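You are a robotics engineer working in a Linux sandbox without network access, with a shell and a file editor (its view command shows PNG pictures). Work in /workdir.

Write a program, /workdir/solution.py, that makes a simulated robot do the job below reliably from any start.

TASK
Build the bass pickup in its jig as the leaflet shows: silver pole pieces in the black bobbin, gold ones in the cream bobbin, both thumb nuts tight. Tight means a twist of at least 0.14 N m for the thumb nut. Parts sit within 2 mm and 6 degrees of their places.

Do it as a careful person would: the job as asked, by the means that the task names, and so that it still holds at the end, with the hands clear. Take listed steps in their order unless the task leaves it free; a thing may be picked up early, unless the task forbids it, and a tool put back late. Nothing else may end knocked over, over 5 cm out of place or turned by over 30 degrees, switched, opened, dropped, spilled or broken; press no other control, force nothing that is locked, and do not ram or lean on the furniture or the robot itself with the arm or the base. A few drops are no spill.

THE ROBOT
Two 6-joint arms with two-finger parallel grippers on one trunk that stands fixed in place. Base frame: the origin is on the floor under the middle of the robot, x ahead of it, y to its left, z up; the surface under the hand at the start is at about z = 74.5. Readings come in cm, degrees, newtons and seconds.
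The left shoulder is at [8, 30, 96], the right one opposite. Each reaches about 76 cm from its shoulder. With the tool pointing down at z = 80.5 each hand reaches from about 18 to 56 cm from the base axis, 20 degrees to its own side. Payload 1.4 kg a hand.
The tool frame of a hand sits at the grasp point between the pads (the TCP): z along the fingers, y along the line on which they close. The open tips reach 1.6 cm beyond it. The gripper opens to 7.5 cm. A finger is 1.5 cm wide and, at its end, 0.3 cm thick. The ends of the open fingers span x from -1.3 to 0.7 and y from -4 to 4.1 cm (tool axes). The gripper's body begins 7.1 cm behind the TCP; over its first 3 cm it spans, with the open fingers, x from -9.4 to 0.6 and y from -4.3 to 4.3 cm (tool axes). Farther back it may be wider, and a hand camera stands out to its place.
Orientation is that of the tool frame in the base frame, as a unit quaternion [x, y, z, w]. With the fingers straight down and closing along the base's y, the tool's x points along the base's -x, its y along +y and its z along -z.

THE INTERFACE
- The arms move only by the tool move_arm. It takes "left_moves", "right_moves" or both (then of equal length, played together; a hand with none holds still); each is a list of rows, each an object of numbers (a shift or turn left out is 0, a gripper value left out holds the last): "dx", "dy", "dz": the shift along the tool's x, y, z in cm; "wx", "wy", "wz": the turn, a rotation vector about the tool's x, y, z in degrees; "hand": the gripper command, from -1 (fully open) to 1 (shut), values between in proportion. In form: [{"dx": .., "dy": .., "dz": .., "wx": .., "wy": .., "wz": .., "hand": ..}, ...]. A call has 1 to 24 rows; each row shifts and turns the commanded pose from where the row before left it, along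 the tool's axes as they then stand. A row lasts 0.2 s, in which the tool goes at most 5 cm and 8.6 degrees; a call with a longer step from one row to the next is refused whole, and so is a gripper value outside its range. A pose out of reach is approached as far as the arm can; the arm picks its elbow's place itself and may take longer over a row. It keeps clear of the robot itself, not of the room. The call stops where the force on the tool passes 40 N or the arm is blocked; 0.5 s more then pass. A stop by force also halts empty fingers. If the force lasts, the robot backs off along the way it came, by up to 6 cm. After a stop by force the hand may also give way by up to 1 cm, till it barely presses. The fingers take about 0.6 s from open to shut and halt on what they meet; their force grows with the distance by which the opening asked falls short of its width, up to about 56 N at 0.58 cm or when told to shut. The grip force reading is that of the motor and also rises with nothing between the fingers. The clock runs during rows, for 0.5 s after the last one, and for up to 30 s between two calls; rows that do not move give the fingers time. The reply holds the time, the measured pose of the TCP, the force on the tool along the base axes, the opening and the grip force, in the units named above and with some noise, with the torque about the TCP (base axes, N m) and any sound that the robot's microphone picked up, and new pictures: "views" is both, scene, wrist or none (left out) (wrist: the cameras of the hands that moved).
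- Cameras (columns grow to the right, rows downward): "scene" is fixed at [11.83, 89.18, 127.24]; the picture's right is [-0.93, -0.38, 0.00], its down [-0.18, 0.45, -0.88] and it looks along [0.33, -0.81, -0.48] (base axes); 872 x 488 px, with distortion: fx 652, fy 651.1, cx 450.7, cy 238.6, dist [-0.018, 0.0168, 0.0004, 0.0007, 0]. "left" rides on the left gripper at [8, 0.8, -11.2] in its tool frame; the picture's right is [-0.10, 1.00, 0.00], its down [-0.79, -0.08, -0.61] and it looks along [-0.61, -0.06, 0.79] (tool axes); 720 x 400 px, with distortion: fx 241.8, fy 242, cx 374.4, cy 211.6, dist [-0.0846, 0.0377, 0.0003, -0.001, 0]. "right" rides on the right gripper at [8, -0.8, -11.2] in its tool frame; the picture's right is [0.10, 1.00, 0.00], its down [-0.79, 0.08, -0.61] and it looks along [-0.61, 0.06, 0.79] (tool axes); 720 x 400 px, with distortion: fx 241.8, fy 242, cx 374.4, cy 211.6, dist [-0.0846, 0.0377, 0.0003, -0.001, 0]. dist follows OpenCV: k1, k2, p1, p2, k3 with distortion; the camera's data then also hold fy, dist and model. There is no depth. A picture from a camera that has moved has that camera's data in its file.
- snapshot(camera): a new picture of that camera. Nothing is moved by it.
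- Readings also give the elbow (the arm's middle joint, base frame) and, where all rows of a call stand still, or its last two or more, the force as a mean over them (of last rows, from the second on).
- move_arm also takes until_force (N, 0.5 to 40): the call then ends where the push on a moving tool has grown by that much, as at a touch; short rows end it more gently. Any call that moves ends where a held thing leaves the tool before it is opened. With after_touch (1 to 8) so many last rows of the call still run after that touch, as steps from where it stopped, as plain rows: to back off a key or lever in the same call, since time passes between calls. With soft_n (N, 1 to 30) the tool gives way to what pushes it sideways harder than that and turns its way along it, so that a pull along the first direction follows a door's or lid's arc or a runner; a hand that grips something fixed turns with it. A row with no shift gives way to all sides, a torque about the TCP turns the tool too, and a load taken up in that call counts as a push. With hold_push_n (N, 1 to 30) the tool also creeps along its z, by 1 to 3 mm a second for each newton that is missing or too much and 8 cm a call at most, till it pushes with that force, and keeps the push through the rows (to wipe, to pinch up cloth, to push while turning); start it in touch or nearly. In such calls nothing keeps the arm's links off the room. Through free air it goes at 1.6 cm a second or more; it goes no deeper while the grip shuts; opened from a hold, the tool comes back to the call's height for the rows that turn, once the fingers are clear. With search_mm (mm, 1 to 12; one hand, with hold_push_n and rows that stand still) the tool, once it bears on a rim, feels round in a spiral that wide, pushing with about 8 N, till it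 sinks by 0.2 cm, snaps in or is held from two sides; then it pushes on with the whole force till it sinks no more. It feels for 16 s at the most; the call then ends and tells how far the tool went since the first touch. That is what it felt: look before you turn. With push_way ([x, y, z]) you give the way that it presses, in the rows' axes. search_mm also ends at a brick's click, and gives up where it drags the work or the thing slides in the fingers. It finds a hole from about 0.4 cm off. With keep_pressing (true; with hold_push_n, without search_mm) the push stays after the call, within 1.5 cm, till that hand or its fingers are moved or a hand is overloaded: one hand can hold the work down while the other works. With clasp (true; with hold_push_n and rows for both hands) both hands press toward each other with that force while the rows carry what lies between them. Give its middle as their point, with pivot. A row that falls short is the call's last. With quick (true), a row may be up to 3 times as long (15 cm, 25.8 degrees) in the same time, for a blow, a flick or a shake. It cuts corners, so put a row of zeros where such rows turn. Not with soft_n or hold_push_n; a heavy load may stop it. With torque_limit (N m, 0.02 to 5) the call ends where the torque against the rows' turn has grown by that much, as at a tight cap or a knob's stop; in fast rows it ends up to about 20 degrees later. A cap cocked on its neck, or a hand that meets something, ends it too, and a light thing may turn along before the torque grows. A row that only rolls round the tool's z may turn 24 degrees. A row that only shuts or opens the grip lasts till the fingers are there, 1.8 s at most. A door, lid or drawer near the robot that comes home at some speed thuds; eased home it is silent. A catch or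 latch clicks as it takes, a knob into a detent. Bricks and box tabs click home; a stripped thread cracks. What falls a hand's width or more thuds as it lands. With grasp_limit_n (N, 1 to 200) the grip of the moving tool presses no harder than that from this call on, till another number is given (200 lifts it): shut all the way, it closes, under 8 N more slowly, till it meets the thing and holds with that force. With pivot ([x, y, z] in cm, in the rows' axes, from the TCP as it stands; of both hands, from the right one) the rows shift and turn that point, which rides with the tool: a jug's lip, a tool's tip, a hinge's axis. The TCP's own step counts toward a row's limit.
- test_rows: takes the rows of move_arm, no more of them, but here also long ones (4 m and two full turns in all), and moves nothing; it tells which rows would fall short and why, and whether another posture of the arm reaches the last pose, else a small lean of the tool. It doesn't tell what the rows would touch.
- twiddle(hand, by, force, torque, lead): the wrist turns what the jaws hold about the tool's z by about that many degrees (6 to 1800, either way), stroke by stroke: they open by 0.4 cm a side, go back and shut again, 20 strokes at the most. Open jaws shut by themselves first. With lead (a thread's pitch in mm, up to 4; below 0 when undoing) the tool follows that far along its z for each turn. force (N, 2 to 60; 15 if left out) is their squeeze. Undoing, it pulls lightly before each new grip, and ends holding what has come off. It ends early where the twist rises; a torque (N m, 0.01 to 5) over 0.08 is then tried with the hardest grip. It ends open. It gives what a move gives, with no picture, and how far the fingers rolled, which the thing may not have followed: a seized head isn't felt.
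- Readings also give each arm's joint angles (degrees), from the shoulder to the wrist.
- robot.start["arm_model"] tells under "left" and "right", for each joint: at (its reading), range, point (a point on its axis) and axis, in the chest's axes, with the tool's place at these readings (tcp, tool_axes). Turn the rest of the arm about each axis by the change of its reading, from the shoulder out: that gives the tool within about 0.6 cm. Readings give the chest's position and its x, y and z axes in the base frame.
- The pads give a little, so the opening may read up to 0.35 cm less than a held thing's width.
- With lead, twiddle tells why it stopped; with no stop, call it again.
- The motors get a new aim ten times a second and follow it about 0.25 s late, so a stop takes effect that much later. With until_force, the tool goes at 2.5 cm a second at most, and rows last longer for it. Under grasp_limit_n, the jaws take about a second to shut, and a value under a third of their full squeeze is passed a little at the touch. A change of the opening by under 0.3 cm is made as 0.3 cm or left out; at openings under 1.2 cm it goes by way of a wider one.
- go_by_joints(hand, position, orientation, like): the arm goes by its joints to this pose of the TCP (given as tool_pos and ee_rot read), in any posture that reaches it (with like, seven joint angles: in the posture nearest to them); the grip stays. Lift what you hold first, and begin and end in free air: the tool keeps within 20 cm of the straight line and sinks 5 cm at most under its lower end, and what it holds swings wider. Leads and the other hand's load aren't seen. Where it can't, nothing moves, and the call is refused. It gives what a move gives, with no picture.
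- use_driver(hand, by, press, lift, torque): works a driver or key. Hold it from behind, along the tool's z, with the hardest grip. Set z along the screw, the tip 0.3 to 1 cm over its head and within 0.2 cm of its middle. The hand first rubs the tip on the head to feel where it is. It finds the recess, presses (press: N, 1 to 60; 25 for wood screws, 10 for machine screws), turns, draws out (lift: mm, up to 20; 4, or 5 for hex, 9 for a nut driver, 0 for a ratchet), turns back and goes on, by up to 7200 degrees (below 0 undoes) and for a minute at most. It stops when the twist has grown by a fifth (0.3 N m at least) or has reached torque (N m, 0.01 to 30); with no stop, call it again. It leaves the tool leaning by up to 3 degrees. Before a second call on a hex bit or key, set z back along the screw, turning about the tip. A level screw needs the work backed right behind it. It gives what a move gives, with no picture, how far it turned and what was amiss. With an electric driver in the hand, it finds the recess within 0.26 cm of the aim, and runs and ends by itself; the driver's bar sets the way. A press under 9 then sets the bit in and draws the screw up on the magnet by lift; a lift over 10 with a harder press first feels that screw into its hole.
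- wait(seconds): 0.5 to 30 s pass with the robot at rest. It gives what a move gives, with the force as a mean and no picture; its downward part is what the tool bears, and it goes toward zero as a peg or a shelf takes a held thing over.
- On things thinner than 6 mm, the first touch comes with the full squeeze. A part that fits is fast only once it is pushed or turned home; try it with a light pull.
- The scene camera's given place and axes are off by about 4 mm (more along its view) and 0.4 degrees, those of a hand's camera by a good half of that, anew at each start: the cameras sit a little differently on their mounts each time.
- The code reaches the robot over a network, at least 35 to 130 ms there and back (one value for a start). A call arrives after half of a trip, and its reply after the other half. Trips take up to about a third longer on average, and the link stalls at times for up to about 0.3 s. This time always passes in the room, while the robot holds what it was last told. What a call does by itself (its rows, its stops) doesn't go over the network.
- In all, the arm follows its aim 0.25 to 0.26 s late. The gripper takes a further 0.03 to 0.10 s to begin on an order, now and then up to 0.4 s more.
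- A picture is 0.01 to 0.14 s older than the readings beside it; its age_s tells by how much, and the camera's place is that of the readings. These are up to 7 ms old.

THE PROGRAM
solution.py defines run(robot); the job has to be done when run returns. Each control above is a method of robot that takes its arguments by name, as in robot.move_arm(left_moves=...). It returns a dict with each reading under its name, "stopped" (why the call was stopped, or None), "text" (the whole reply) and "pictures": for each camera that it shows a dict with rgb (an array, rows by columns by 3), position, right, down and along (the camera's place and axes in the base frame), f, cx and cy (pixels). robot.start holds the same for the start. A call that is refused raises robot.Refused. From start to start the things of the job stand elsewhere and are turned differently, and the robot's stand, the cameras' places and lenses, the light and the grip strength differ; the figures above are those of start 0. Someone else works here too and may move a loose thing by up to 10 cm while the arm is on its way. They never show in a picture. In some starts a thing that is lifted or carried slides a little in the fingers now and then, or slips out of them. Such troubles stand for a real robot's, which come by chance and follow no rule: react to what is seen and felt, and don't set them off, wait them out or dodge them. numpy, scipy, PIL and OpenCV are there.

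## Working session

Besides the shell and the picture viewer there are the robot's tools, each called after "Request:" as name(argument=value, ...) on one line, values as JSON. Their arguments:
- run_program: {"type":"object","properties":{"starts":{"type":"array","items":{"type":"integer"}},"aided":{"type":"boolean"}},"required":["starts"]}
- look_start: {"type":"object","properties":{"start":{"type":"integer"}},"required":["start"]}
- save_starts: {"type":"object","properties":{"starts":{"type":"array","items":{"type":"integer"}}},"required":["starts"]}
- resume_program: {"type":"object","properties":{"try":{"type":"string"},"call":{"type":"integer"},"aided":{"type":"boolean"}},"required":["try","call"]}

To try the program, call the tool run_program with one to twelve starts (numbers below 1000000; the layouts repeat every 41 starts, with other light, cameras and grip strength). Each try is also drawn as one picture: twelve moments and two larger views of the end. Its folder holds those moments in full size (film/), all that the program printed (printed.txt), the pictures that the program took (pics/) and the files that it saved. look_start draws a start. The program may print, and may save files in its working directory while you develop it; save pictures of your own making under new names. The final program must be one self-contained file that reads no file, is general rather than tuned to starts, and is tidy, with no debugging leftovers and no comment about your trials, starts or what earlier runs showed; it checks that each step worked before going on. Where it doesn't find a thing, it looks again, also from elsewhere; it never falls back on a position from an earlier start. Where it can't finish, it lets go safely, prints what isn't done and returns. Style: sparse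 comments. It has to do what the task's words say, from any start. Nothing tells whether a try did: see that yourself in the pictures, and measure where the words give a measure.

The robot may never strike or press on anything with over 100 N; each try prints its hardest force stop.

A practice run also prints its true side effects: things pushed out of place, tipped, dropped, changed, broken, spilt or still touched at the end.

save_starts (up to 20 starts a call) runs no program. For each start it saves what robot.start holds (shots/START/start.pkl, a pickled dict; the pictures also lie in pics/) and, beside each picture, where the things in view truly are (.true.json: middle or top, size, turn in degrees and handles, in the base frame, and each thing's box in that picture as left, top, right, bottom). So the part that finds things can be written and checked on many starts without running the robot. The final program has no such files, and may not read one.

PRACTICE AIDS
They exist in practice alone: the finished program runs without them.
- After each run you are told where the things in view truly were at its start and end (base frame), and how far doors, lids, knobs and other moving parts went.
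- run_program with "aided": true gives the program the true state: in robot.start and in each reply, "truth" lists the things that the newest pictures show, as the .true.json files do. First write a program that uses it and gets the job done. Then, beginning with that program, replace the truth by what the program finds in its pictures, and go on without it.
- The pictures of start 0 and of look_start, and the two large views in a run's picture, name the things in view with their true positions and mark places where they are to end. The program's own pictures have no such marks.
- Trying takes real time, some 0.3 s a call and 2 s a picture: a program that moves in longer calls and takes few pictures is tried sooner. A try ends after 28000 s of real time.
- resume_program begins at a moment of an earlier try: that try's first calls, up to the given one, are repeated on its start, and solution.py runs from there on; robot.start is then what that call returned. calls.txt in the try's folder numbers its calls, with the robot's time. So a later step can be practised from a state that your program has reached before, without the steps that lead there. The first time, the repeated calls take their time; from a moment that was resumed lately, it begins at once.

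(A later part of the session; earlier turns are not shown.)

View /workdir/runs/088_start1036/film.png

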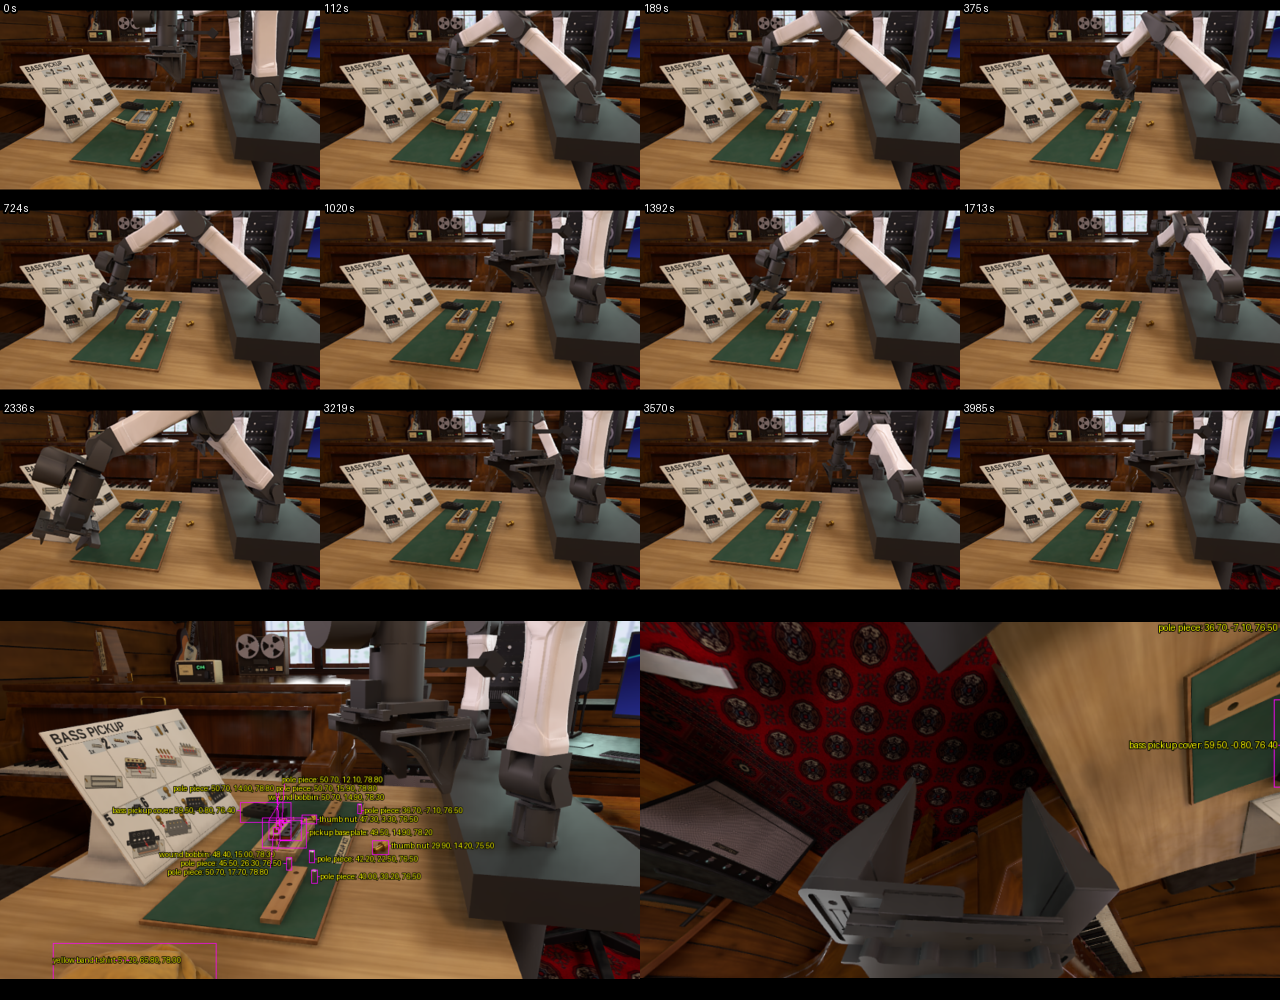

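```bash
cd /workdir; sed -n 1956,2219p solution.py; grep -n "^SEATED" -A3 solution.py
```

```text
    def rest_on_rim(self, view, pose):
        """Corrects the part's place in the hand, given that it stands on the rim at the height of pose."""
        shape, T = self.held.shape, view.tool @ self.in_hand
        sight, rise, others = unit(T[:3, 3] - view.T[:3, 3]), pose[2, 3] - T[2, 3], self.things(near=T)
        starts = [frame(None, (*along * sight[:2], rise)) @ T for along in (np.clip(rise / min(sight[2], -0.1), -0.5, 0.5), 0)]
        fits = [fit_part(shape, start, spread_in(np.eye(3), [0.7] * 3, (0.15, 0.15, 0.03)), [view], 0.28, others) for start in starts]
        on_rim = max(fits, key=lambda fit: fit[2])[0]
        self.in_hand = inv(view.tool) @ on_rim

    def engage(self, pose, mouths, depth):
        """Lowers the held part from this pose, at which it just meets its mates at the mouths, till it is on or in them."""
        arm, shape, mouths, rim = self.holder, self.held.shape, np.array(mouths), mouths[0][2]

        def tips():
            return move(self.in_hand @ inv(pose), mouths)

        def sink(by):
            arm.sink(tips().mean(0), rim - by)
            self.check()
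            return rim - move(arm.pose, tips().mean(0))[2]

        def comes_off():
            """Draws the part back up. A nut that has met its thread withstands this light pull."""
            low = rim - move(arm.pose, tips().mean(0))[2]
            if any(sink(-up) < low - 0.15 or shape is not NUT for up in (0.5, 0.8, 1.1)):
                return True
            sink(low)
            return False

        def touch_beside():
            """The camera cannot tell how far the part stands out of the fingers; a touch beside the mouth does."""
            self.see_held()
            arm.aim(tips(), mouths + (0.52 * np.copysign(away, (away[0], mouths[0, 1], 0)) if shape is NUT else 0.42 * away), 0.1)
            if sink(0.6) > 0.4:
                sink(1.1)
            self.rest_on_rim(arm.look(), pose)

        self.see_held()
        self.check(arm.line(raised(pose, 0.55) @ inv(self.in_hand), 0.7))
        away = unit((pose - arm.pose @ arm.mount)[:3, 3] * [1, 1, 0])
        hope = np.exp(50 * (DITHER @ away) ** 2 - 100 * (DITHER ** 2).sum(1))
        for peck in range(12):
            if peck == 2:
                arm.sync()
            if shape is not COVER and peck % 3 == 0:
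                touch_beside()
                if not comes_off():
                    return
            if shape is COVER or peck % 3 == 0:
                self.see_held()
            else:
                arm.look()
            arm.aim(tips(), mouths + DITHER[hope.argmax()])
            caught = sink(0.5) > 0.12
            tried = (move(arm.pose, tips()) - mouths).mean(0)
            hope *= 1 - 0.85 * np.exp(-130 * ((DITHER - tried)[:, :2] ** 2).sum(1))
            if (caught or shape is NUT) and sink(depth + 0.15) < depth - 0.15:
                self.guide([frame(None, (x, y, -depth - 0.1)) @ pose for x, y in ((0.15, 0), (0, 0.15), (-0.15, 0), (0, -0.15), (0, 0))])
            view = arm.look()
            T = view.tool @ self.in_hand
            spread = spread_in(np.eye(3), [0.7] * 3, (0.04, 0.04, 0.3))
            inside = fit_part(shape, frame(T[:3, :3], (*pose[:2, 3], T[2, 3])), spread, [view], 0.4, self.things(near=T))[0]
            felt, seen = pose[2, 3] - T[2, 3], pose[2, 3] - inside[2, 3]
            beside = np.linalg.norm(T[:2, 3] - pose[:2, 3]) > 0.3 and felt > depth + 0.15
            if felt > 0.3 and seen > 0.3 and not beside:
                self.in_hand = inv(view.tool) @ inside
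                return
            if shape is COVER and felt < 0.3:
                self.rest_on_rim(view, pose)
            if not comes_off():
                return
        raise Trouble(f"the {shape.name} will not go on")

    def fit_pole(self, part, x, y):
        bobbin = next(p for p in self.parts if p.shape is BOBBIN and p.pose[0, 3] * x > 0)
        mouth = move(bobbin.pose, (0, y, 0.65))
        goal = frame(None, mouth + (0, 0, 0.3))
        self.fetch(part, goal)
        pose = raised(self.carry(goal, 2.3), 0.8)
        self.engage(pose, [mouth], 0.7)
        seat = raised(pose, -1.3)
        self.release(seat)
        self.see_in_jig(part, seat, [(raised(seat, z), [0.5 + z] * 3, (0.1, 0.1, 0.03 + z / 10)) for z in (0.0, 0.7, 1.3)])

    def fit_cover(self, part):
        seat = raised(self.plate, 1.0)
        goal = raised(seat, 0.8)
        self.fetch(part, goal)
        pose = raised(self.carry(goal, 2.3), 0.5)
        self.engage(pose, [T[:3, 3] + (0, 0, 0.65) for T in self.studs], 0.55)
        self.release(seat)
        self.see_in_jig(part, seat, [(seat, [0.3] * 3, (0.06, 0.06, 0.03)), (raised(seat, 0.7), [4] * 3, (0.2, 0.2, 0.4))])

    def on_stud(self, part, goal):
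        if np.linalg.norm(part.pose[:2, 3] - goal[:2, 3]) > 0.6:
            return False
        try:
            self.see_in_jig(part, raised(goal, 0.1), [(raised(goal, -z), [1.0] * 3, (0.06, 0.06, 0.15)) for z in (0.0, 0.3)])
        except Trouble:
            return False
        return True

    def fit_nut(self, part, number):
        stud = self.studs[number]
        goal = raised(stud, 1.55)
        if not self.on_stud(part, goal):
            self.turned = 0.0
            self.fetch(part, goal)
            self.engage(raised(self.carry(goal, 2.0), 0.6), [stud[:3, 3] + (0, 0, 0.65)], 0.6)
            self.release(goal)
            if not self.on_stud(part, goal):
                raise Trouble("the nut has come off its stud")
        self.tighten(part)

    def strokes(self, part):
        """For each hand that can turn the nut, the tool's poses along its best stroke; the better hand comes first."""
        self.map_room(part)
        found = []
        for arm in self.arms.values():
            cost, T = all_costs(arm, self.room, TURNING, frame(None, (*part.pose[:2, 3], NUT_HOME)), 0.9)
            best = (-np.inf,)
            for steps in range(2, 13):
                runs = np.array([np.roll(cost, -k, 0) for k in range(steps + 1)])
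                worth = math.log(steps) - 0.25 * runs.max(0) - 0.25 * runs.mean(0) - 0.3 * TURNING.costs
                first, k = np.unravel_index(worth.argmax(), worth.shape)
                if worth[first, k] > best[0]:
                    best = (worth[first, k], arm, [T[(first + n) % len(SPINS), k] for n in range(steps, -1, -1)])
            found += [best] * (len(best) > 1)
        self.map_room()
        return [way[1:] for way in sorted(found, key=lambda way: -way[0])]

    def turn(self, arm, stroke, height, force, idle=None):
        """One stroke at the nut and back; gives the angle and the twists felt. With the idle twist, it feels its way and ends once the nut holds."""
        start = raised(stroke[0], height)
        for tolerance in (0.17, 0.17, 0.3, 0.3):
            if np.linalg.norm(twist(start, arm.pose)[3:]) > tolerance:
                arm.line(start)
        start, poses, twists = arm.pose, resampled(stroke, 8.0), []
        arm.grip(0, force)
        stopped = None if 1.8 < arm.width < 2.4 else "the fingers missed the nut"
        done = 1
        for end in [len(poses)] if idle is None else range(2, len(poses) + 1):
            if stopped or idle is not None and sum(t > idle + 0.1 for t in twists) > 4:
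                break
            stopped, done = arm.follow([arm.joints_for(raised(T, height - 0.2)) for T in poses[done:end]], free=False), end
            twists.append(arm.reply[arm.hand + "_wrist_torque"][2])
        angle = -twist(arm.pose, start)[2]
        arm.grip(3.1)
        if stopped:
            self.withdraw(arm)
            raise Trouble(stopped)
        arm.follow([arm.joints_for(raised(poses[k], height + 0.1 * (k > 0))) for k in range(done - 2, -1, -1)])
        return angle, twists

    def tighten(self, part):
        """Runs the nut down, then goes on with a hard grip till several strokes have met a twist well above what is asked."""
        for arm, stroke in self.strokes(part):
            self.use(arm.hand)
            self.exit = np.eye(4)
            self.travel(arm, raised(stroke[0], 3.0), opening=3.1)
            arm.look()
            arm.follow([arm.joints_for(raised(T, 3.0)) for T in stroke[1:3]])
            idle, firm, slack = [arm.reply[arm.hand + "_wrist_torque"][2]], 0, 0
            for count in range(200):
                height, feeling = max(0.4 - PITCH * self.turned / 360, 0), self.turned > RUN_DOWN
                if count == 0:
                    arm.follow([arm.joints_for(raised(stroke[0], height + h)) for h in (2.6, 2.1, 1.1, 0)])
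                if count % 5 == 0 or count == 1:
                    self.refit(part, [arm.look()], 0.3)
                angle, twists = self.turn(arm, stroke, height, *(48 + 4 * slack, np.median(idle)) if feeling else [33])
                self.turned += angle
                part.pose[2, 3] = NUT_HOME + height
                if not feeling:
                    idle += twists
                elif np.mean(sorted(twists)[-2:]) > np.median(idle) + FIRM:
                    firm += 1
                else:
                    slack += 1
                if firm > 3 or slack > 8:
                    break
            self.withdraw(arm)
            home = frame(None, (*part.pose[:2, 3], NUT_HOME))
            self.see_in_jig(part, home, [(home, [0.5] * 3, (0.06, 0.06, 0.15))])
            if firm > 3:
                self.turned = 0.0
                return
        raise Trouble("the nut does not feel tight")

    def choose(self, shape):
        """The next part of this shape to try: pale for a shade of 1, dark for -1, any for 0."""
        loose, shade = [p for p in self.parts if p.shape is shape and not p.fitted], self.shade
        for _ in range(3):
            known = [p for p in loose if p.pose is not None]
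            doubt = -0.3 if len(known) == len(loose) else 0.0
            right = [p for p in known if p.paleness * shade >= 0] or [p for p in known if p.paleness * shade > doubt]
            if right:
                return min(right, key=lambda p: (p.pose[2, 3] < PLATE, p.failures, -p.paleness * shade))
            if len(known) == len(loose):
                max(known, key=lambda p: p.paleness * shade).pose = None
            self.take_stock(self.survey())
        raise Trouble(f"no {shape.name} is to be found")

    def attempt(self, shape, shade, fit, *place):
        self.shade = shade
        for _ in range(ATTEMPTS):
            part = None
            try:
                if self.held:
                    self.set_down()
                self.measure_jig()
                part = self.choose(shape)
                fit(part, *place)
                part.fitted, self.jig_known = True, shape is POLE and sum(p.fitted for p in self.parts if p.shape is POLE) not in (3, 7)
                return True
            except (Trouble, ValueError, self.robot.Refused) as trouble:
                print("Trying again:", trouble)
                self.jig_known = False
                if part:
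                    part.failures += 1
        return False

    def steps_left(self):
        steps = [("cream bobbin", BOBBIN, 1, self.fit_bobbin, ROW), ("black bobbin", BOBBIN, -1, self.fit_bobbin, -ROW)]
        for name, shade, x in (("gold", -1, ROW), ("silver", 1, -ROW)):
            steps += [(f"{name} pole {k + 1}", POLE, shade, self.fit_pole, x, y) for k, y in enumerate(HOLE_ROW)]
        steps += [("cover", COVER, 0, self.fit_cover)] + [(f"thumb nut {k + 1}", NUT, 0, self.fit_nut, k) for k in (0, 1)]
        return steps[sum(p.fitted for p in self.parts):]

    def clear_hands(self):
        for _ in range(3):
            try:
                if self.held:
                    self.set_down()
                for hand in sorted(self.busy):
                    self.park(self.arms[hand])
                return
            except (Trouble, ValueError, self.robot.Refused) as trouble:
                print("On the way out:", trouble)

    def build(self):
        self.take_stock(self.survey())
        for _, *step in self.steps_left():
            if not self.attempt(*step):
                break
        self.clear_hands()
        return [name for name, *_ in self.steps_left()]


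def locate_board(robot):
    """Seeks the board with the fixed camera, and then with all cameras while the hands rise and draw aside."""
    board = find_board(View(robot.start["pictures"]["scene"]))
    for _ in range(3):
        if board is None:
            robot.move_arm(left_moves=[{"dy": 2.5, "dz": -1.0}] * 2, right_moves=[{"dy": -2.5, "dz": -1.0}] * 2)
            boards = (find_board(View(robot.snapshot(camera=name)["pictures"][name])) for name in ("scene", *HANDS))
            board = next((found for found in boards if found is not None), None)
    return board


def run(robot):
    board = locate_board(robot)
    undone = ["the board with the jig was not found"] if board is None else Job(robot, board).build()
    print("Not done: " + ", ".join(undone) if undone else "The pickup is built and both thumb nuts are tight.")
1867:SEATED = {"bobbin": (0.1, 0.25), "pole": (0.2, 0.36), "cover": (0.18, 0.3), "nut": (0.2, 0.3)}
1868-# The way of a bobbin's lowest corner from its seat, pressing beyond what stops it: x, y, z, pitch, roll.
1869-DIP = [(-0.45, 0.55, 0.7, 3, 10), (-0.45, 0.55, -0.4, 3, 10), (-0.45, -0.8, -0.4, 3, 10), (-0.45, -0.6, -0.5, 0, 10),
1870-       (0.7, -0.2, -0.6, 0, 10), (0.5, 0, -0.6, 0, 4), (0.1, 0, -0.2, 0, 4)]
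```

```bash
cd /workdir; wc -l src/*.py; cat go; cat tmp/ed.py; cat src/xp.py
```

```text
   265 src/arm.py
   442 src/bench.py
    89 src/board.py
    36 src/build.py
    44 src/cam.py
    22 src/clear.py
    28 src/dbg.py
   249 src/detect.py
    47 src/dev.py
   114 src/edges.py
    25 src/ex.py
   367 src/job.py
    80 src/kin.py
    17 src/mont.py
   199 src/plan.py
    12 src/rect.py
    98 src/rig.py
    81 src/room.py
   225 src/shapes.py
   167 src/xp.py
  2607 total
#!/bin/bash
# go 'body' : snapshot the sources and write a practice driver
rm -rf /workdir/snap; cp -r /workdir/src /workdir/snap
printf "import sys; sys.path.insert(0,'/workdir/snap')\nfrom xp import *\ndef run(robot):\n    %s\n" "$1" > /workdir/solution.py; cd /workdir; python -c "import solution"

def sub(f,a,b,n=1):
    f='/workdir/src/'+f; s=open(f).read(); assert a in s,(f,a); open(f,'w').write(s.replace(a,b,n))
def between(f,a,b,new):
    f='/workdir/src/'+f; s=open(f).read(); i=s.index(a); j=s.index(b,i) if b else len(s); open(f,'w').write(s[:i]+new+s[j:])
import sys,pickle,time,os,traceback
from dbg import *
from job import *
class Wrap:
    """practice wrapper: counts calls, keeps the newest truth"""
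    def __init__(s,robot,calls=0,B=None):
        s.robot=robot; s.start=robot.start; s.calls=calls; s.truth=robot.start.get('truth') or []; s.Refused=robot.Refused; s.B=B; s.time=0; s.pics=0
        s.out=sys.stdout; sys.stdout=open('log.txt','w',buffering=1); s.note_truth()
        for name in ('move_arm','snapshot','go_by_joints','twiddle','wait','test_rows'):
            def wrap(f,name=name):
                def g(**kw):
                    r=f(**kw); s.calls+=1; s.last=r; s.time=r.get('time_s',s.time); s.pics+=name=='snapshot'
                    if r.get('truth'): s.truth=r['truth']; s.note_truth()
                    if r.get('stopped'): print('!! stopped',r['stopped'],s.calls)
                    odd=[l for l in r.get('text','').split('\n') if ':' not in l[:24] and 'joints allow' not in l]
                    if odd and name!='snapshot': print('!! text',odd,s.calls)
                    if 'sound' in r.get('text',''): print('!! ',[l for l in r['text'].split('\n') if 'sound' in l],s.calls)
                    return r
                return g
            setattr(s,name,wrap(getattr(robot,name)))
    def note_truth(s):
        if s.B is None and any(t['name']=='pickup kit board' for t in s.truth): s.B=true_board(s.truth)
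    def error(s,shape,T):
        c=[(move(inv(s.B),t['centre'])-T[:3,3],t['tilt'],(t['yaw']-rotvec(s.B[:3,:3])[2])%180-90) for t in s.truth if SH.get(t['name']) is shape] if s.B is not None else []
        if not c: return '#%d'%s.calls
        d,tilt,yaw=min(c,key=lambda c:np.linalg.norm(c[0])); return 'TRUE%s t%d y%.0f #%d'%(d,tilt,yaw,s.calls)
    def nut(s,T):
        c=[(move(inv(s.B),t['centre']),t['yaw']) for t in s.truth if t['name']=='thumb nut'] if s.B is not None else []
        return min(c,key=lambda c:np.linalg.norm(c[0]-T[:3,3])) if c else None
    def plate(s):
        if s.B is None: return
        return [(move(inv(s.B),t['centre']),t['yaw']) for t in s.truth if t['name']=='pickup baseplate']
def save(job,name):
    x=job.robot; room=job.room; job.room=None
    for o in (job,*job.arms.values()): o.robot=None
    for a in job.arms.values(): a.reply={k:v for k,v in a.reply.items() if k!='pictures'}
    pickle.dump((job,x.calls,x.B,[p.shape.name for p in job.parts]),open(name+'.state','wb'))
    for o in (job,*job.arms.values()): o.robot=x
    job.room=room
def play(j,stop=99):
    try:
        for name,*step in j.steps_left()[:stop]:
            print('>>>',name)
            ok=j.attempt(*step); n=sum(p.fitted for p in j.parts)
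            print('<<<',name,ok,'call',j.robot.calls,'t %.0f'%j.robot.time,'cpu %.0f'%time.process_time(),time.strftime('%H:%M'))
            if not ok: break
            save(j,'s%02d'%n)
        else:
            if stop==99:
                print('DONE')
        if stop==99: j.clear_hands()
    except Exception: traceback.print_exc(file=sys.stdout)
    sys.stdout=j.robot.out; print('fitted',sum(p.fitted for p in j.parts),'failures',sum(p.failures for p in j.parts),'calls',j.robot.calls)
def begin(robot):
    keep_views(); w=Wrap(robot); j=Job(w,locate_board(w)); j.take_stock(j.survey()); save(j,'s00'); return j
def restore(robot,f):
    job,calls,B,names=pickle.load(open(f,'rb')); x=Wrap(robot,calls,B) if robot else None
    for o in (job,*job.arms.values()): o.robot=x
    for p,n in zip(job.parts,names): p.shape={s.name:s for s in (POLE,NUT,BOBBIN,COVER)}[n]
    job.__dict__.setdefault('pushed',[]); [p.__dict__.setdefault('rests',[]) for p in job.parts]; job.shade=0; [a.__dict__.setdefault('barred',[]) for a in job.arms.values()]; [setattr(a,'shoulder',move(inv(job.board),(6.,30*SIDE[h],0))[:2]) for h,a in job.arms.items()]; job.room=Room(job.board); job.map_room()
    return job
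def keep_views():
    old=Arm.look
    def look(s,picture=None):
        v=old(s,picture); v.truth=s.robot.truth; v.hand=s.hand; v.q=s.q; dumpv([v],'v%04d.view'%s.robot.calls); return v
    Arm.look=look
def dumpv(views,f):
    imgs=[v.img for v in views]
    for v in views: v.img=None
    pickle.dump(views,open(f,'wb'))
    for v,i in zip(views,imgs): v.img=i
def loadv(f):
    V=pickle.load(open(f,'rb'))
    for v in (V if isinstance(V,list) else [V]): v.img=cv2.GaussianBlur(v.rgb.astype(np.float32),(0,0),.6)
    return V

def probe(j):
    for part in [p for p in j.parts if p.shape is NUT]:
        arm,stroke=j.strokes(part)[0]; j.use(arm.hand); j.exit=np.eye(4); k=len(stroke)*2//3; T=stroke[k]
        j.travel(arm,raised(T,3.0),opening=3.1); arm.look(); arm.line(raised(T,1)); arm.look(); arm.line(T)
        c=frame(None,part.pose[:3,3]); at=lambda a:c@frame(rot([0,0,a]))@inv(c)@T
        arm.line(at(3)); free=arm.reply[arm.hand+'_wrist_torque'][2]; arm.grip(0,200); out=[]; y0=j.robot.nut(T)[1]
        for a in (4,5,6,7,8,9,10,12,15):
            arm.follow([arm.joints_for(at(a))],free=False); out.append('%.2f/%.0f'%(arm.reply[arm.hand+'_wrist_torque'][2],j.robot.nut(T)[1]-y0))
        print('probe',arm.hand,'free',free,*out); arm.grip(3.1); j.withdraw(arm)

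def leg(j,part,goal):
    for _ in range(5):
        try:
            if j.held: j.set_down()
            for _ in range(2):
                if not part.sharp: j.look_for(part)
            cost,*grasp,target=j.route(part,goal)
            if cost>9 and j.ease(part,False): continue
            if np.isinf(cost): return print('no way')
            j.pick(part,*grasp); j.lower(j.carry(target,1.5)); return
        except Trouble as t: print('leg trouble',t); part.failures+=1
def upset(j,part,slants):
    """puts a part down the wrong way, then rights it"""
    goal=frame(None,(0,0,4.1)); j.righting=lambda p:(GRASPS[p.shape.name],slants) if not len(Job.righting(j,p)[1]) else Job.righting(j,p)
    leg(j,part,goal); del j.righting
    for k in range(3):
        for _ in range(2):
            if not part.sharp: j.look_for(part)
        print('>>> now',part.shape.name,part.pose[:3,3],part.pose[:3,2],j.robot.error(part.shape,part.pose))
        if not len(j.righting(part)[1]): break
        leg(j,part,goal)
def flips(j):
    for part,R in ((j.parts[3],rot([0,152,0])),):
        try: upset(j,part,SPINS[::2]@frame(R))
        except Exception: traceback.print_exc(file=sys.stdout)
    j.clear_hands(); sys.stdout=j.robot.out

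def dropping(j,steps,lo=0.15):
    """lets the part go on its way, once in each of these steps"""
    rng=np.random.default_rng(int(abs(j.parts[1].pose[0,3])*1000)); left=set(steps); old=Rig.travel
    def travel(s,arm,goal,load=None,opening=None):
        n=sum(p.fitted for p in s.parts)
        if load is None or n not in left: return old(s,arm,goal,load,opening)
        left.discard(n); follow=arm.follow
        def short(path,**kw):
            k=max(int(len(path)*rng.uniform(lo,1)),1); r=follow(path[:k+1],free=False,openings={k-1:arm.width+.6}); arm.look()
            print('DROP',s.held.shape.name,'row',k,'of',len(path),(arm.pose@s.in_hand)[:3,3],s.robot.error(s.held.shape,arm.pose@s.in_hand)); return 'dropped'
        arm.follow=short
        try: old(s,arm,goal,load,opening)
        finally: del arm.follow
    Rig.travel=travel
    return j

def later(j,shape=None,at=None):
    """the state is older than the moment resumed"""
    keep_views()
    for a in j.arms.values(): a.take(j.robot.start); a.sync(); a.look()
    j.busy=set(HANDS); j.jig_known=False
    if shape:
        p=[p for p in j.parts if p.shape is shape and not p.fitted][0]; p.pose=frame(None,at); p.sharp=False
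    j.map_room(); return j

Part.handled=False

def verbose(j):
    old=Arm.follow
    def follow(s,path,free=True,**o):
        texts=[]; take=s.take
        def t(r): texts.append([l for l in r['text'].split('\n') if ':' not in l[:24]]); take(r); texts.append(s.q)
        s.take=t
        try: r=old(s,path,free,**o)
        finally: del s.take
        if r: print('   FOLLOW',r,'\n',np.array(path[-8:]),'\n',texts,'\n',s.joint_errors(s.x,gravity_torques(s.hand,s.q)))
        return r
    Arm.follow=follow; return j

def body_probe(j):
    arm=j.arms['right']; rng=np.random.default_rng(0); out=[]
    j.travel(arm,inv(j.board)@frame(tool(0,0),(34,-30,90)),opening=2.5); arm.sync()
    while len(out)<500:
        T=frame(tool(rng.uniform(-180,180),rng.uniform(0,55))@rot([0,0,rng.uniform(-180,180)]),(rng.uniform(15,24),rng.uniform(-45,-12),rng.uniform(76,92)))
        A=frame(None,(10,0,0))@T; q,d=joints('right',np.array([T,A]))
        if (q<JOINT_LOW+3).any() or (q>JOINT_HIGH-3).any() or d.max()>50: continue
        rows=[]; last=arm.command
        for X in [A]+[frame(None,(x,0,0))@T for x in np.arange(9.5,-.1,-.5)]:
            s=inv(last)@X; rows.append(dict(zip(("dx","dy","dz","wx","wy","wz"),np.r_[s[:3,3],rotvec(s[:3,:3])].round(3).tolist()))); last=X
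        try: r=j.robot.robot.test_rows(right_moves=rows)['text']
        except j.robot.Refused as e: r='REF '+str(e)
        out.append((T,r))
    pickle.dump(out,open('probe.pk','wb')); sys.stdout=j.robot.out
Arm.adrift=False
```

```bash
cd /workdir; sed -n 1,5p runs/088_start1036/calls.txt | cut -c1-200; ls runs/088_start1036/pics | head -5; grep -n "scene" runs/088_start1036/calls.txt | head -20 | cut -c1-150; cat src/bench.py
```

```text
1 1.7 s go_by_joints
2 2.6 s go_by_joints
3 5.7 s move_arm
4 9.4 s move_arm
5 9.5 s snapshot
000_left.json
000_left.png
000_right.json
000_right.png
000_scene.json
from rig import *

STOCK = ((COVER, 1), (BOBBIN, 2), (NUT, 2), (POLE, 8))


def truth(bench, shape, T): return bench.robot.error(shape, T)  # dev
class Part:
    """A part's pose is None while it is lost, and sharp once it has been measured from near by."""

    def __init__(self, shape):
        self.shape, self.pose, self.paleness = shape, None, 0.0
        self.sharp, self.handled, self.fitted, self.failures, self.rests = False, False, False, 0, []


def backed(T, distance):
    """The pose drawn back upward in the plane of its fingers."""
    return frame(None, distance * unit([0, 0, 1] - T[2, 1] * T[:3, 1])) @ T


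def squared(T, pivot):
    """A part that was at T (tool axes), once closing fingers have turned its axis into the plane of their pads."""
    slant, pivot = T[1, 2] * (abs(T[1, 2]) < 0.85), frame(None, pivot)
    return pivot @ frame(rot(np.degrees(np.arcsin(slant)) * unit(np.cross([0, 1, 0], T[:3, 2])))) @ inv(pivot) @ T


def distinct(marks, order, gap, count):
    """The first so many in this order whose marks lie apart."""
    chosen = []
    while len(order) and len(chosen) < count:
        chosen.append(order[0])
        order = order[np.linalg.norm(marks[order] - marks[order[0]], axis=1) > gap]
    return np.array(chosen)


def spread_in(R, turn, shift):
    """A covariance of turns and shifts that are given along the axes R."""
    both = np.kron(np.eye(2), R)
    return both @ np.diag(np.r_[turn, shift]) ** 2 @ both.T


class Bench(Rig):
    """Finding, taking and setting down the parts."""

    def __init__(self, robot, board):
        super().__init__(robot, board)
        self.parts = [Part(shape) for shape, count in STOCK for _ in range(count)]
        self.studs = [frame(None, (0, y, PLATE + 0.65)) for y in (-STUD, STUD)]
        self.held, self.holder, self.in_hand, self.held_width = None, None, None, 0.0
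        self.exit, self.alike, self.shade = np.eye(4), None, 0
        self.misses, self.pushed, self.chance = [], [], np.random.default_rng(0)

    def things(self, but=None, near=None):
        found = [(p.shape, p.pose) for p in self.parts if p is not but and p is not self.held and p.pose is not None] + [RAILS_AT]
        return [(shape, T) for shape, T in found if near is None or np.linalg.norm(T[:3, 3] - near[:3, 3]) < shape.radius + 7]

    def map_room(self, but=None):
        self.room.update(self.things(but) + [(STUD_POST, T) for T in self.studs])

    def take_stock(self, views, wanted=None):
        """Looks in the views for the wanted part, or for all that are lost."""
        evidence = Evidence(views, self.board)
        for thing in self.things() + [(STUD_POST, T) for T in self.studs]:
            evidence.explain(*thing)
        for shape, _ in STOCK * 2:
            lost = [p for p in self.parts if p.shape is shape and p.pose is None and wanted in (None, p)]
            found = lost and evidence.find(shape, len(lost), self.things(), self.misses, any(p.handled for p in lost))
            for part, T in zip(lost, found):
                part.pose, part.sharp = T, wanted is part or shape is POLE and abs(T[2, 2]) > 0.9
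                part.paleness = paleness(shape, T, views) if shape in (POLE, BOBBIN) else 0.0
                note("found", shape.name, T[:3, 3], T[:3, 2], "%.2f" % part.paleness, truth(self, shape, T))
        self.map_room()

    def views_of(self, targets, distance, turns):
        """Pictures of the targets from these sides, by the hand that sees them better."""
        views = []
        for target, turn in zip(targets, turns):
            options = {hand: self.viewpoint(hand, target, distance, turn) for hand in HANDS}
            hand = min(HANDS, key=lambda h: options[h][0] + 1.5 * (h not in self.busy))
            if options[hand][0] < np.inf:
                views.append(self.view_from(self.use(hand), options[hand][1]))
        return views

    def look_for(self, part, trail=()):
        """Seeks a part at the place where it was last and along its trail, and then farther round it."""
        last, place, views = part.pose[:3, 3], np.r_[part.pose[:2, 3], 0.5], []
        if support(*place[:2]) > 1 and self.refit(part, self.views_of([last, last], 16, (-30, 30)), play=5):
            part.sharp = True
            return
        for targets, turns in (([place, place, *trail], (-35, 35, 35, -35)), (place + lattice((7, -7), (7, -7), [0]), (0, 0, 0, 0))):
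            views += self.views_of(targets, 20, np.add(turns, self.chance.normal() * 10 * min(part.failures, 2)))
            part.pose = None
            self.take_stock(views, part)
            if part.pose is not None:
                part.sharp = np.linalg.norm(part.pose[:2, 3] - place[:2]) < 6
                return
        self.misses.append(last)
        raise Trouble(f"a {part.shape.name} is lost")

    def refit(self, part, views, reach=0.6, play=1):
        """Measures a part anew where it rests, with some play in tilt and height. Tells whether it is there."""
        spread = spread_in(np.eye(3), (0.5 * play, 0.5 * play, 4), (reach / 2, reach / 2, 0.02 * play))
        others = self.things(part, part.pose)
        T, _, share = max((fit_part(part.shape, part.pose, spread, views, r, others) for r in (0.1, reach)), key=lambda fit: fit[2])
        note("  refit", part.shape.name, "share %.2f" % share, twist(T, part.pose), [v.agree for v in views], truth(self, part.shape, T))
        if share > 0.22:
            part.pose = T
        return share > (0.22 if reach < 0.5 else 0.27)

    def spots(self, part, toward, count=5):
        """Free, flat places where a part can be set down."""
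        self.map_room(part)
        size = part.shape.radius
        P = move(inv(self.board), lattice(np.arange(28, 54, 2.0), np.arange(-46, 47, 2.0), [FELT_HEIGHT]))
        ring = np.concatenate([circle(np.zeros(3), r, 16)[:, 0] for r in np.linspace(0.1, 1, 5)])
        ground, around = support(P[:, 0], P[:, 1]), P[:, None] + ring * (size + 0.6)
        flat = np.ptp(support(around[..., 0], around[..., 1]), axis=1) < 0.01
        T = np.array([frame(None, (*p[:2], z)) for p, z in zip(P, ground)])
        free = flat & (ground < 0.1) & (self.room.gaps(T, ring * (size + 1.2), [1])[0] > -1.0)
        roomy = sum(np.maximum(self.room.gaps(T, ring * (size + more), [2])[0], -2) for more in (1, 3, 6))
        cost = np.linalg.norm(P - toward, axis=1) / 20 + np.abs(move(self.board, P)[:, 0] - 42) / 8 - roomy / 2 - ground
        chosen = []
        for k in np.flatnonzero(free)[np.argsort(cost[free])]:
            if len(chosen) < count and all(np.linalg.norm(T[k, :3, 3] - other[:3, 3]) > 12 for other in chosen):
                chosen.append(T[k])
        return chosen

    def rests(self, part, toward, ways):
        """Poses in which the part may be set down on its way."""
        return [spot @ raised(way, -move(way, part.shape.points)[:, 2].min()) for spot in self.spots(part, toward) for way in ways]

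    def hardness(self, grasps, at):
        """What the easiest grasp of a part at this pose costs, with the arm, the tool's pose and the grasp's number."""
        options = []
        for arm in self.arms.values():
            cost, T = reach_costs(arm, self.room, grasps, at)
            k = np.argmin(cost + grasps.costs)
            options.append((min(cost[k] + grasps.costs[k], HOPELESS), arm, T[k], k))
        return min(options, key=lambda option: option[0])

    def pushes(self, shape, at):
        """The pushes that the arms can give a part at this pose: their costs, the new poses, and each one's arm, path and kind."""
        found = []
        # A corner in a hole presses the part down, and felt then holds it fast.
        for in_hole in (False, True)[:1 + int(support(*at[:2, 3]) < 0)]:
            frames, poses, risks = slides(self.room, shape, at, in_hole)
            fingers, efforts = PUSHERS[in_hole]
            for arm, line in ((arm, line) for arm in self.arms.values() for line in np.flatnonzero(np.isfinite(risks).any(1))):
                T = frames[line] @ fingers[:, None]
                on = T[:, 0, :2, 2] @ unit(at[:2, 3] - arm.shoulder) > 0.65 * np.linalg.norm(T[:, 0, :2, 2], axis=1)
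                if on.any():
                    T, cost = T[on], np.maximum.accumulate(arm.strain(T[on][:, ::2]), 1) + efforts[on, None]
                    on = cost < np.inf
                    cost[on] += self.room.crowding(T[:, ::2][on], 0.0, 0.0)
                    cost = risks[line] + 0.3 * np.maximum.accumulate(cost, 1).repeat(2, 1)[:, 1:]
                    kind = np.r_[frames[line, 0, :2, 0], in_hole]
                    found += [(cost[:, k].min(), poses[line, k], (arm, raised(T[cost[:, k].argmin(), :k + 1], -0.45 * in_hole), poses[line, k], kind))
                              for k in np.flatnonzero(cost.min(0) < np.inf)]
        return found

    def remoteness(self, T):
        """A rough measure of how hard flat parts are to bring within reach: best is near, pointing at a shoulder and not behind the board."""
        out = T[..., None, :2, 3] - [arm.shoulder for arm in self.arms.values()]
        far = (np.linalg.norm(out, axis=-1) + 3 * np.abs(unit(out) @ T[..., :2, :1])[..., 0]).min(-1)
        x, y = T[..., 0, 3], T[..., 1, 3]
        return 0.7 * (far.clip(60, None) + (x > 10) * (support(x, y) < 0) * np.maximum(36 - np.abs(y), 0))

    def plan_push(self, part):
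        """Looks some pushes ahead for a way to where a flat part is easier to take. Gives the first push."""
        grasps, beam, seen, plans = ROUGH_GRASPS[part.shape.name], [(0.0, part.pose, None)], [], []
        failed = [kind for place, kind in self.pushed if np.linalg.norm(place - part.pose[:3, 3]) < 1.5]
        for depth in range(10):
            seen += [at for _, at, _ in beam]
            options = [(cost + 1 + more + 4 * sum(first is None and np.linalg.norm(push[3] - kind) < 0.6 for kind in failed), end, first or push)
                       for cost, at, first in beam for more, end, push in self.pushes(part.shape, at)]
            ends = np.array([end for _, end, _ in options] + seen)
            marks = np.c_[ends[:, :2, 3], 3 * np.linalg.matrix_power(ends[:, :2, :2], 2)[:, 0]]
            costs = np.array([cost for cost, _, _ in options] + [-np.inf] * len(seen)) + self.remoteness(ends)
            chosen = np.array([k for k in distinct(marks, np.argsort(costs), 1.0, 150) if k < len(options)])
            if not len(chosen):
                break
            hard = np.array([self.hardness(grasps, ends[k])[0] for k in chosen])
            plans += [(h >= HOPELESS, costs[k] + h, options[k][2]) for k, h in zip(chosen, hard)]
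            beam = [options[k] for k in distinct(marks, chosen[np.argsort(costs[chosen] + hard)], 2.5, 6)]
            note("   beam", len(options), "%.1f %.1f" % ((costs[chosen] + hard).min(), hard.min()), *[np.r_[T[:2, 3], (rotvec(T[:3, :3])[2] + 90) % 180 - 90].round() for _, T, _ in beam])
            if hard.min() < (3 if depth < 2 else HOPELESS):
                break
        return min(plans, key=lambda plan: plan[:2])[2] if plans else None

    def plan_nudge(self, part):
        """A stroke of the shut fingers that sweeps a round part out of a tight place."""
        shape, at, options = part.shape, part.pose, []
        yaw, lean, lane = lattice(range(-90, 91, 15), (10, 25, 40, 48), np.arange(-0.9, 1, 0.15)).T
        level, lead = move(at, shape.points)[:, 2].min(), shape.radius + 1.2
        for heading, length in lattice(range(0, 360, 30), (4, 7, 12)):
            way, steps = hinge(2, heading, (*at[:2, 3], level + 0.15)), np.arange(length + 1) - lead
            poses = hinge(2, 0 * steps, np.outer(np.maximum(steps + shape.radius, 0), way[:3, 0])) @ at
            if self.room.gaps(poses, shape.points / 2, [0])[0].min() < 0 or support(*poses[-1, :2, 3]) < level - 1:
                continue
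            fingers = hinge(2, yaw - heading, np.outer(lane, [0, 1, 0])) @ hinge(1, -lean, 0) @ frame(DOWN) @ frame(None, -FINGER_CORNER)
            T = way @ hinge(2, 0 * steps, np.outer(steps, [1, 0, 0])) @ fingers[:, None]
            bite = -shape.distance(placed((inv(at) @ T[:, :5]).reshape(-1, 4, 4), TIP_POINTS)).min(-1).reshape(len(T), -1)
            T, bite = (x[(bite[:, 0] < -0.4) & (bite.max(1) > 0.1)] for x in (T, bite.max(1)))
            cost = self.room.crowding(T, 0.0, 0.0).max(1) - 10 * np.minimum(bite, 0.35) + 0.1 * length + self.chance.random()
            if np.isfinite(cost).any():
                cost += self.hardness(ROUGH_GRASPS[shape.name], poses[-1])[0]
                for arm in self.arms.values():
                    total = cost + arm.strain(T[:, [0, -1]]).max(1)
                    options += [(total.min(), (arm, T[total.argmin()], poses[-1], np.r_[way[:2, 0], 0]))] * int(total.min() < np.inf)
        return min(options, key=lambda option: option[0])[1] if options else None

    def push(self, part, arm, path, end, kind):
        self.pushed.append((part.pose[:3, 3], kind))
        self.use(arm.hand)
        self.map_room()
        self.travel(arm, raised(path[0], 2.4), opening=0.0)
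        for height in (1.3, 0.9, 0.0):
            arm.look()
            arm.line(raised(path[0], height), 0.7, free=height > 0)
        note("  push from", twist(arm.pose, path[0]), arm.q, truth(self, part.shape, part.pose))
        arm.follow([arm.joints_for(shifted(a, twist(b, a) * k / 3)) for a, b in zip(path, path[1:]) for k in (1, 2, 3)], free=False)
        note("  push to", twist(arm.pose, path[-1]), arm.q, truth(self, part.shape, end))
        start, part.pose, part.sharp = part.pose, end, False
        arm.line(frame(None, 0.5 * unit((path[0] - path[-1])[:3, 3]) + (0, 0, 2.5)) @ arm.pose, 0.7)
        self.map_room()
        way = (start - end)[:3, 3] * [1, 1, 0]
        self.look_for(part, [np.r_[end[:2, 3], 0.5] + share * way for share in (0.5, 1.0) if np.linalg.norm(way) > 8])

    def ease(self, part, stuck):
        """Moves a part that cannot be taken well to a better place. Tells whether it could."""
        self.map_room(part)
        grasps, slants = self.righting(part)
        grasps = grasps if len(slants) and part.shape is not NUT else ROUGH_GRASPS[part.shape.name]
        flat = part.shape in (BOBBIN, COVER) and not len(slants) and part.pose[2, 3] < PLATE
        cost, arm, T, k = self.hardness(grasps, part.pose)
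        note("rough", part.shape.name, part.pose[:3, 3], arm.hand, "%.1f" % cost, arm.joints_for(T), grasps.widths[k], grasps.poses[k][:3, 3])
        push = self.plan_push(part) if flat and (cost > 11.5 or stuck) else None
        if part.shape in (POLE, NUT) and cost >= HOPELESS:
            push = self.plan_nudge(part)
        if push:
            note("push", part.shape.name, part.pose[:3, 3], "yaw %.0f" % ((rotvec(part.pose[:3, :3])[2] + 90) % 180 - 90), *(push and (push[0].hand, push[2][:3, 3], "%.0f" % ((rotvec(push[2][:3, :3])[2] + 90) % 180 - 90), push[1][0][2, :3], push[1][0][:2, 3], (push[1][-1] - push[1][0])[:2, 3], push[3][2]) or ()))
            self.push(part, *push)
        elif cost < HOPELESS:
            self.pick(part, arm, T, grasps, k)
            self.set_down()
        return push is not None or cost < HOPELESS

    def righting(self, part):
        """For a part that lies the wrong way up, its grasps and the slants from which it falls the right way when let go."""
        shape, up = part.shape, part.pose[2, 2]
        if shape in (BOBBIN, COVER) and abs(up) < 0.5:
            part.pose = max(part.pose @ GRASPS[shape.name].alike, key=lambda T: T[2, 0] + 0.1 * unit(T[:3, 3]) @ T[:3, 2])
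            return FACE_GRASPS[shape.name], SPINS[::3] @ frame(rot([0, -45, 0]))
        if shape is COVER and up < 0:
            return UNDER_GRASPS, SPINS[::2] @ frame(rot([63, 0, 0]))
        if shape is NUT and up < -0.5:
            return GRASPS["nut"], SPINS[::3] @ frame(rot([0, 115, 0]))
        return GRASPS[shape.name], []

    def route(self, part, goal):
        """The first leg of a part's best way to its goal: the grasp's cost, the arm, its pose, the grasps, the one to use, and where to go."""
        shape, halfway, (grasps, slants) = part.shape, (part.pose[:3, 3] + goal[:3, 3]) / 2, self.righting(part)
        self.map_room(part)

        def costs(at, **options):
            return np.array([reach_costs(arm, self.room, grasps, at, **options)[0] for arm in self.arms.values()])

        start = costs(part.pose) + grasps.costs + [[0.3 * (hand not in self.busy)] for hand in HANDS]
        start += self.chance.random(start.shape) * min(part.failures, 3)
        topple = len(slants) > 0
        if topple:
            targets = self.rests(part, halfway, slants)
            total = start + [costs(at, flattest=0.15) for at in targets]
        else:
            end = costs(goal, steep=28 if shape in (POLE, NUT) else 3) + np.where(grasps.exits.any(1) | (shape is not BOBBIN), 0, np.inf)
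            # A nut that is poised on its knurl may tip unseen as it is gripped, so it is better laid down first.
            targets, total = [goal], (start + end)[None] + 6 * (shape is NUT and part.pose[2, 2] < 0.11)
        if not topple and total.min() > REGRASP + 1:
            ways = {NUT: [np.eye(4), *SPINS[::3] @ frame(NUT_LYING)], POLE: [np.eye(4), *SPINS[:18:3] @ frame(LYING)]}.get(shape, SPINS[:18:3])
            rests = self.rests(part, halfway, ways)
            there = np.array([costs(at) for at in rests])
            stay = np.array([REGRASP * (1 + 2 * sum(np.allclose(at, old) for old in part.rests)) for at in rests])
            last = (there + end + grasps.costs).min((1, 2)) + stay
            more = np.array([((c + there + grasps.costs).min((1, 2)) + last).min() for c in there]) + stay
            targets, total = targets + rests, np.r_[total, start + there + np.minimum(last, more)[:, None, None]]
        leg, hand, k = np.unravel_index(total.argmin(), total.shape)
        arm = self.arms[HANDS[hand]]
        note("route", shape.name, part.pose[:3, 3], arm.hand, "cost %.1f direct %.1f start %.1f" % (total.min(), total[0].min(), start[hand, k]), "to", targets[leg][:3, 3], targets[leg][:3, 2], "G", rotvec(DOWN @ grasps.poses[k][:3, :3]).round(), grasps.poses[k][:3, 3])
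        cost = start[hand, k] if np.isfinite(total.min()) else np.inf
        return cost, arm, reach_costs(arm, self.room, grasps, part.pose)[1][k], grasps, k, targets[leg]

    def pick(self, part, arm, T, grasps, number):
        self.use(arm.hand)
        self.map_room(part)
        grasp, self.alike = inv(part.pose) @ T, grasps.alike
        width, self.exit = grasps.widths[number], frame(None, grasps.exits[number])
        in_holes = grasps.exits[number].any()
        spare = 0.65 if in_holes else next((s for s in (1.8, 1.4, 1.0) if self.room.gaps(T, finger_points(width + s), [1])[0] > 0), 0.8)
        self.map_room()
        self.travel(arm, backed(T @ self.exit, 2.0 if in_holes else part.shape.size[2] / 2 + 2.5), opening=width + spare)
        stops, views = [grasp @ self.exit] * int(in_holes) + [grasp], []
        for k in range(8):
            views.append(arm.look())
            if not self.refit(part, views[-1:], 0.3 if k else 0.6):
                self.give_up(part, arm, "is not where it was")
            off = twist(part.pose @ stops[0], arm.pose)
            note("  off", off, arm.q)
            if np.linalg.norm(off[3:5]) < 0.17 + 0.03 * k and abs(off[5]) < 0.11 + 0.03 * k + 0.2 * (len(stops) - 1):
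                stops.pop(0)
                if not stops:
                    break
            if k == 7 or arm.line(part.pose @ stops[0], 1.0):
                self.give_up(part, arm, "cannot be reached")
        if part.shape is POLE:
            before, part.paleness = part.paleness, (part.paleness + 2 * paleness(part.shape, part.pose, views)) / 3
            note("  paleness %.2f -> %.2f" % (before, part.paleness))
            self.check_colour(part, before, arm)
        if in_holes:
            arm.sink(FINGER_CORNER, move(arm.pose, FINGER_CORNER)[2] - 0.25)
        part.handled = True
        arm.grip(0, GRIP[part.shape.name])
        note("  closed", arm.width, width)
        by_wall = in_holes and width < 2.5
        if not (0.25 if by_wall else width - 0.45) < arm.width < width + 0.3:
            self.misses.append(part.pose[:3, 3])
            arm.grip(width + spare)
            self.give_up(part, arm, "was missed by the fingers")
        view = arm.look()
        if part.shape in (POLE, NUT):
            T = squared(inv(view.tool) @ part.pose, (0, 0, 1.05))
            part.pose = view.tool @ frame(T[:3, :3], T[:3, 3] * [1, 0, 1])
        elif by_wall:
            part.pose = view.tool @ squared(inv(view.tool) @ part.pose, FINGER_CORNER)
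        self.refit(part, [view], 0.3)
        self.held, self.holder, self.in_hand, self.held_width = part, arm, inv(view.tool) @ part.pose, arm.width
        note("  in hand", self.in_hand[:3, 3], self.in_hand[:3, 2])
        self.map_room()
        self.check(arm.line(backed(arm.pose, 2.5), 1.0))

    def give_up(self, part, arm, why):
        part.sharp = False
        if arm:
            self.withdraw(arm)
        raise Trouble(f"the {part.shape.name} {why}")

    def check_colour(self, part, before, arm=None):
        if part.paleness * self.shade < 0 <= before * self.shade:
            if arm:
                self.withdraw(arm)
            raise Trouble(f"the {part.shape.name} is of the other colour")

    def check(self, stopped=None):
        """Makes sure that the part is still in the hand."""
        if self.holder.width < self.held_width - 0.4 or stopped:
            raise Trouble(stopped or "the part slipped out")

    def see_held(self):
        """Measures where the part sits in the fingers; how far it is from the camera cannot be seen."""
        arm, shape = self.holder, self.held.shape
        view = arm.look()
        T = view.tool @ self.in_hand
        sight, others = unit(T[:3, 3] - view.T[:3, 3]), self.things(near=T)
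        spread = spread_in(view.tool[:3, :3], (0.7, 1.0 if shape in (POLE, NUT) else 3.0, 0.7), (0, 0, 0))
        spread[3:, 3:] = 0.12 ** 2 * (np.eye(3) - 0.97 * np.outer(sight, sight))
        fits = [fit_part(shape, T, spread, [view], 0.3, others)]
        fits += [fit_part(shape, T, spread, [view], 0.1, others), fit_part(shape, T, 6 * spread, [view], 0.65, others)]
        T = fits[np.argmax([fit[2] - handicap for fit, handicap in zip(fits, (0, 0.03, 0.12))])][0]
        note("  held", shape.name, "shares", np.array([f[2] for f in fits]), twist(inv(view.tool) @ T, self.in_hand), view.agree, truth(self, shape, T))
        self.in_hand = inv(view.tool) @ T

    def carry(self, target, height):
        """Brings the held part to this height over its target. Gives the pose that it is to take there."""
        arm, shape = self.holder, self.held.shape
        grasps = Grasps([(inv(self.in_hand), self.held_width, 0.0, None)], self.alike)
        cost, T = reach_costs(arm, self.room, grasps, target, spare=0.4, least=-0.25, flattest=0.05)
        note("carry cost", cost)
        if not np.isfinite(cost[0]):
            raise Trouble(f"the {shape.name} sits badly in the hand")
        self.travel(arm, raised(T[0], height), move(self.in_hand, shape.points))
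        self.check()
        return T[0] @ self.in_hand

    def lower(self, pose):
        """Moves the held part onto this pose and lets go."""
        arm = self.holder
        for height in (0.6, -0.1):
            self.see_held()
            goal = raised(pose, height) @ inv(self.in_hand)
            self.check(arm.line(goal, 0.5, free=height > 0))
            note("  lower", twist(arm.pose, goal))
        self.release(pose)

    def release(self, pose):
        arm, part = self.holder, self.held
        arm.grip(self.held_width + 0.7)
        part.pose, part.sharp, self.held = pose, False, None
        self.withdraw(arm)
        self.map_room()

    def withdraw(self, arm):
        out = arm.pose @ self.exit
        arm.follow([arm.joints_for(backed(out, height)) for height in (0, 0.6, 1.2, 1.9, 2.6)])

    def set_down(self):
        """Frees the hand: a part that is still held is put on a free spot just as it sits in the fingers."""
        arm, part = self.holder, self.held
        arm.grip(0, GRIP[part.shape.name])
        if arm.width > self.held_width - 0.4:
            arm.line(raised(arm.pose, 2.0))
            load = move(self.in_hand, part.shape.points)
            now = frame((arm.pose @ self.in_hand)[:3, :3]) @ inv(self.in_hand)
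            low = min(move(now, load)[:, 2].min(), move(now, finger_points(arm.width))[:, 2].min() - 0.1)
            poses = np.array([raised(spot, -low) @ turn @ now for spot in self.spots(part, arm.pose[:3, 3]) for turn in SPINS])
            goal = poses[np.argmin(arm.strain(poses) + arm.strain(raised(poses, 3.0)) + self.room.crowding(raised(poses, 0.3), arm.width, 0.7))]
            self.travel(arm, raised(goal, 1.5), load)
            arm.look()
            arm.line(goal, 0.5, free=False)
        self.release(arm.pose @ self.in_hand)

    def fetch(self, part, goal):
        """Ends with the part in a hand that can put it at its goal."""
        before = part.paleness
        for count in range(10):
            for _ in range(2):
                if not part.sharp:
                    self.look_for(part)
            self.check_colour(part, before)
            cost, *grasp, target = self.route(part, goal)
            stuck = count == 0 and part.failures % 3 == 2
            if cost > (4.5 if stuck else 9) and self.ease(part, stuck):
                continue
            if np.isinf(cost):
                self.give_up(part, None, "is out of the hands' reach")
            self.pick(part, *grasp)
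            if target is goal:
                return
            part.rests.append(target)
            self.lower(self.carry(target, 1.5))
        raise Trouble(f"the {part.shape.name} cannot be taken the right way")


REGRASP, HOPELESS = 2.0, 14.0
GRIP = {"pole": 25, "nut": 25, "bobbin": 28, "cover": 28}
```

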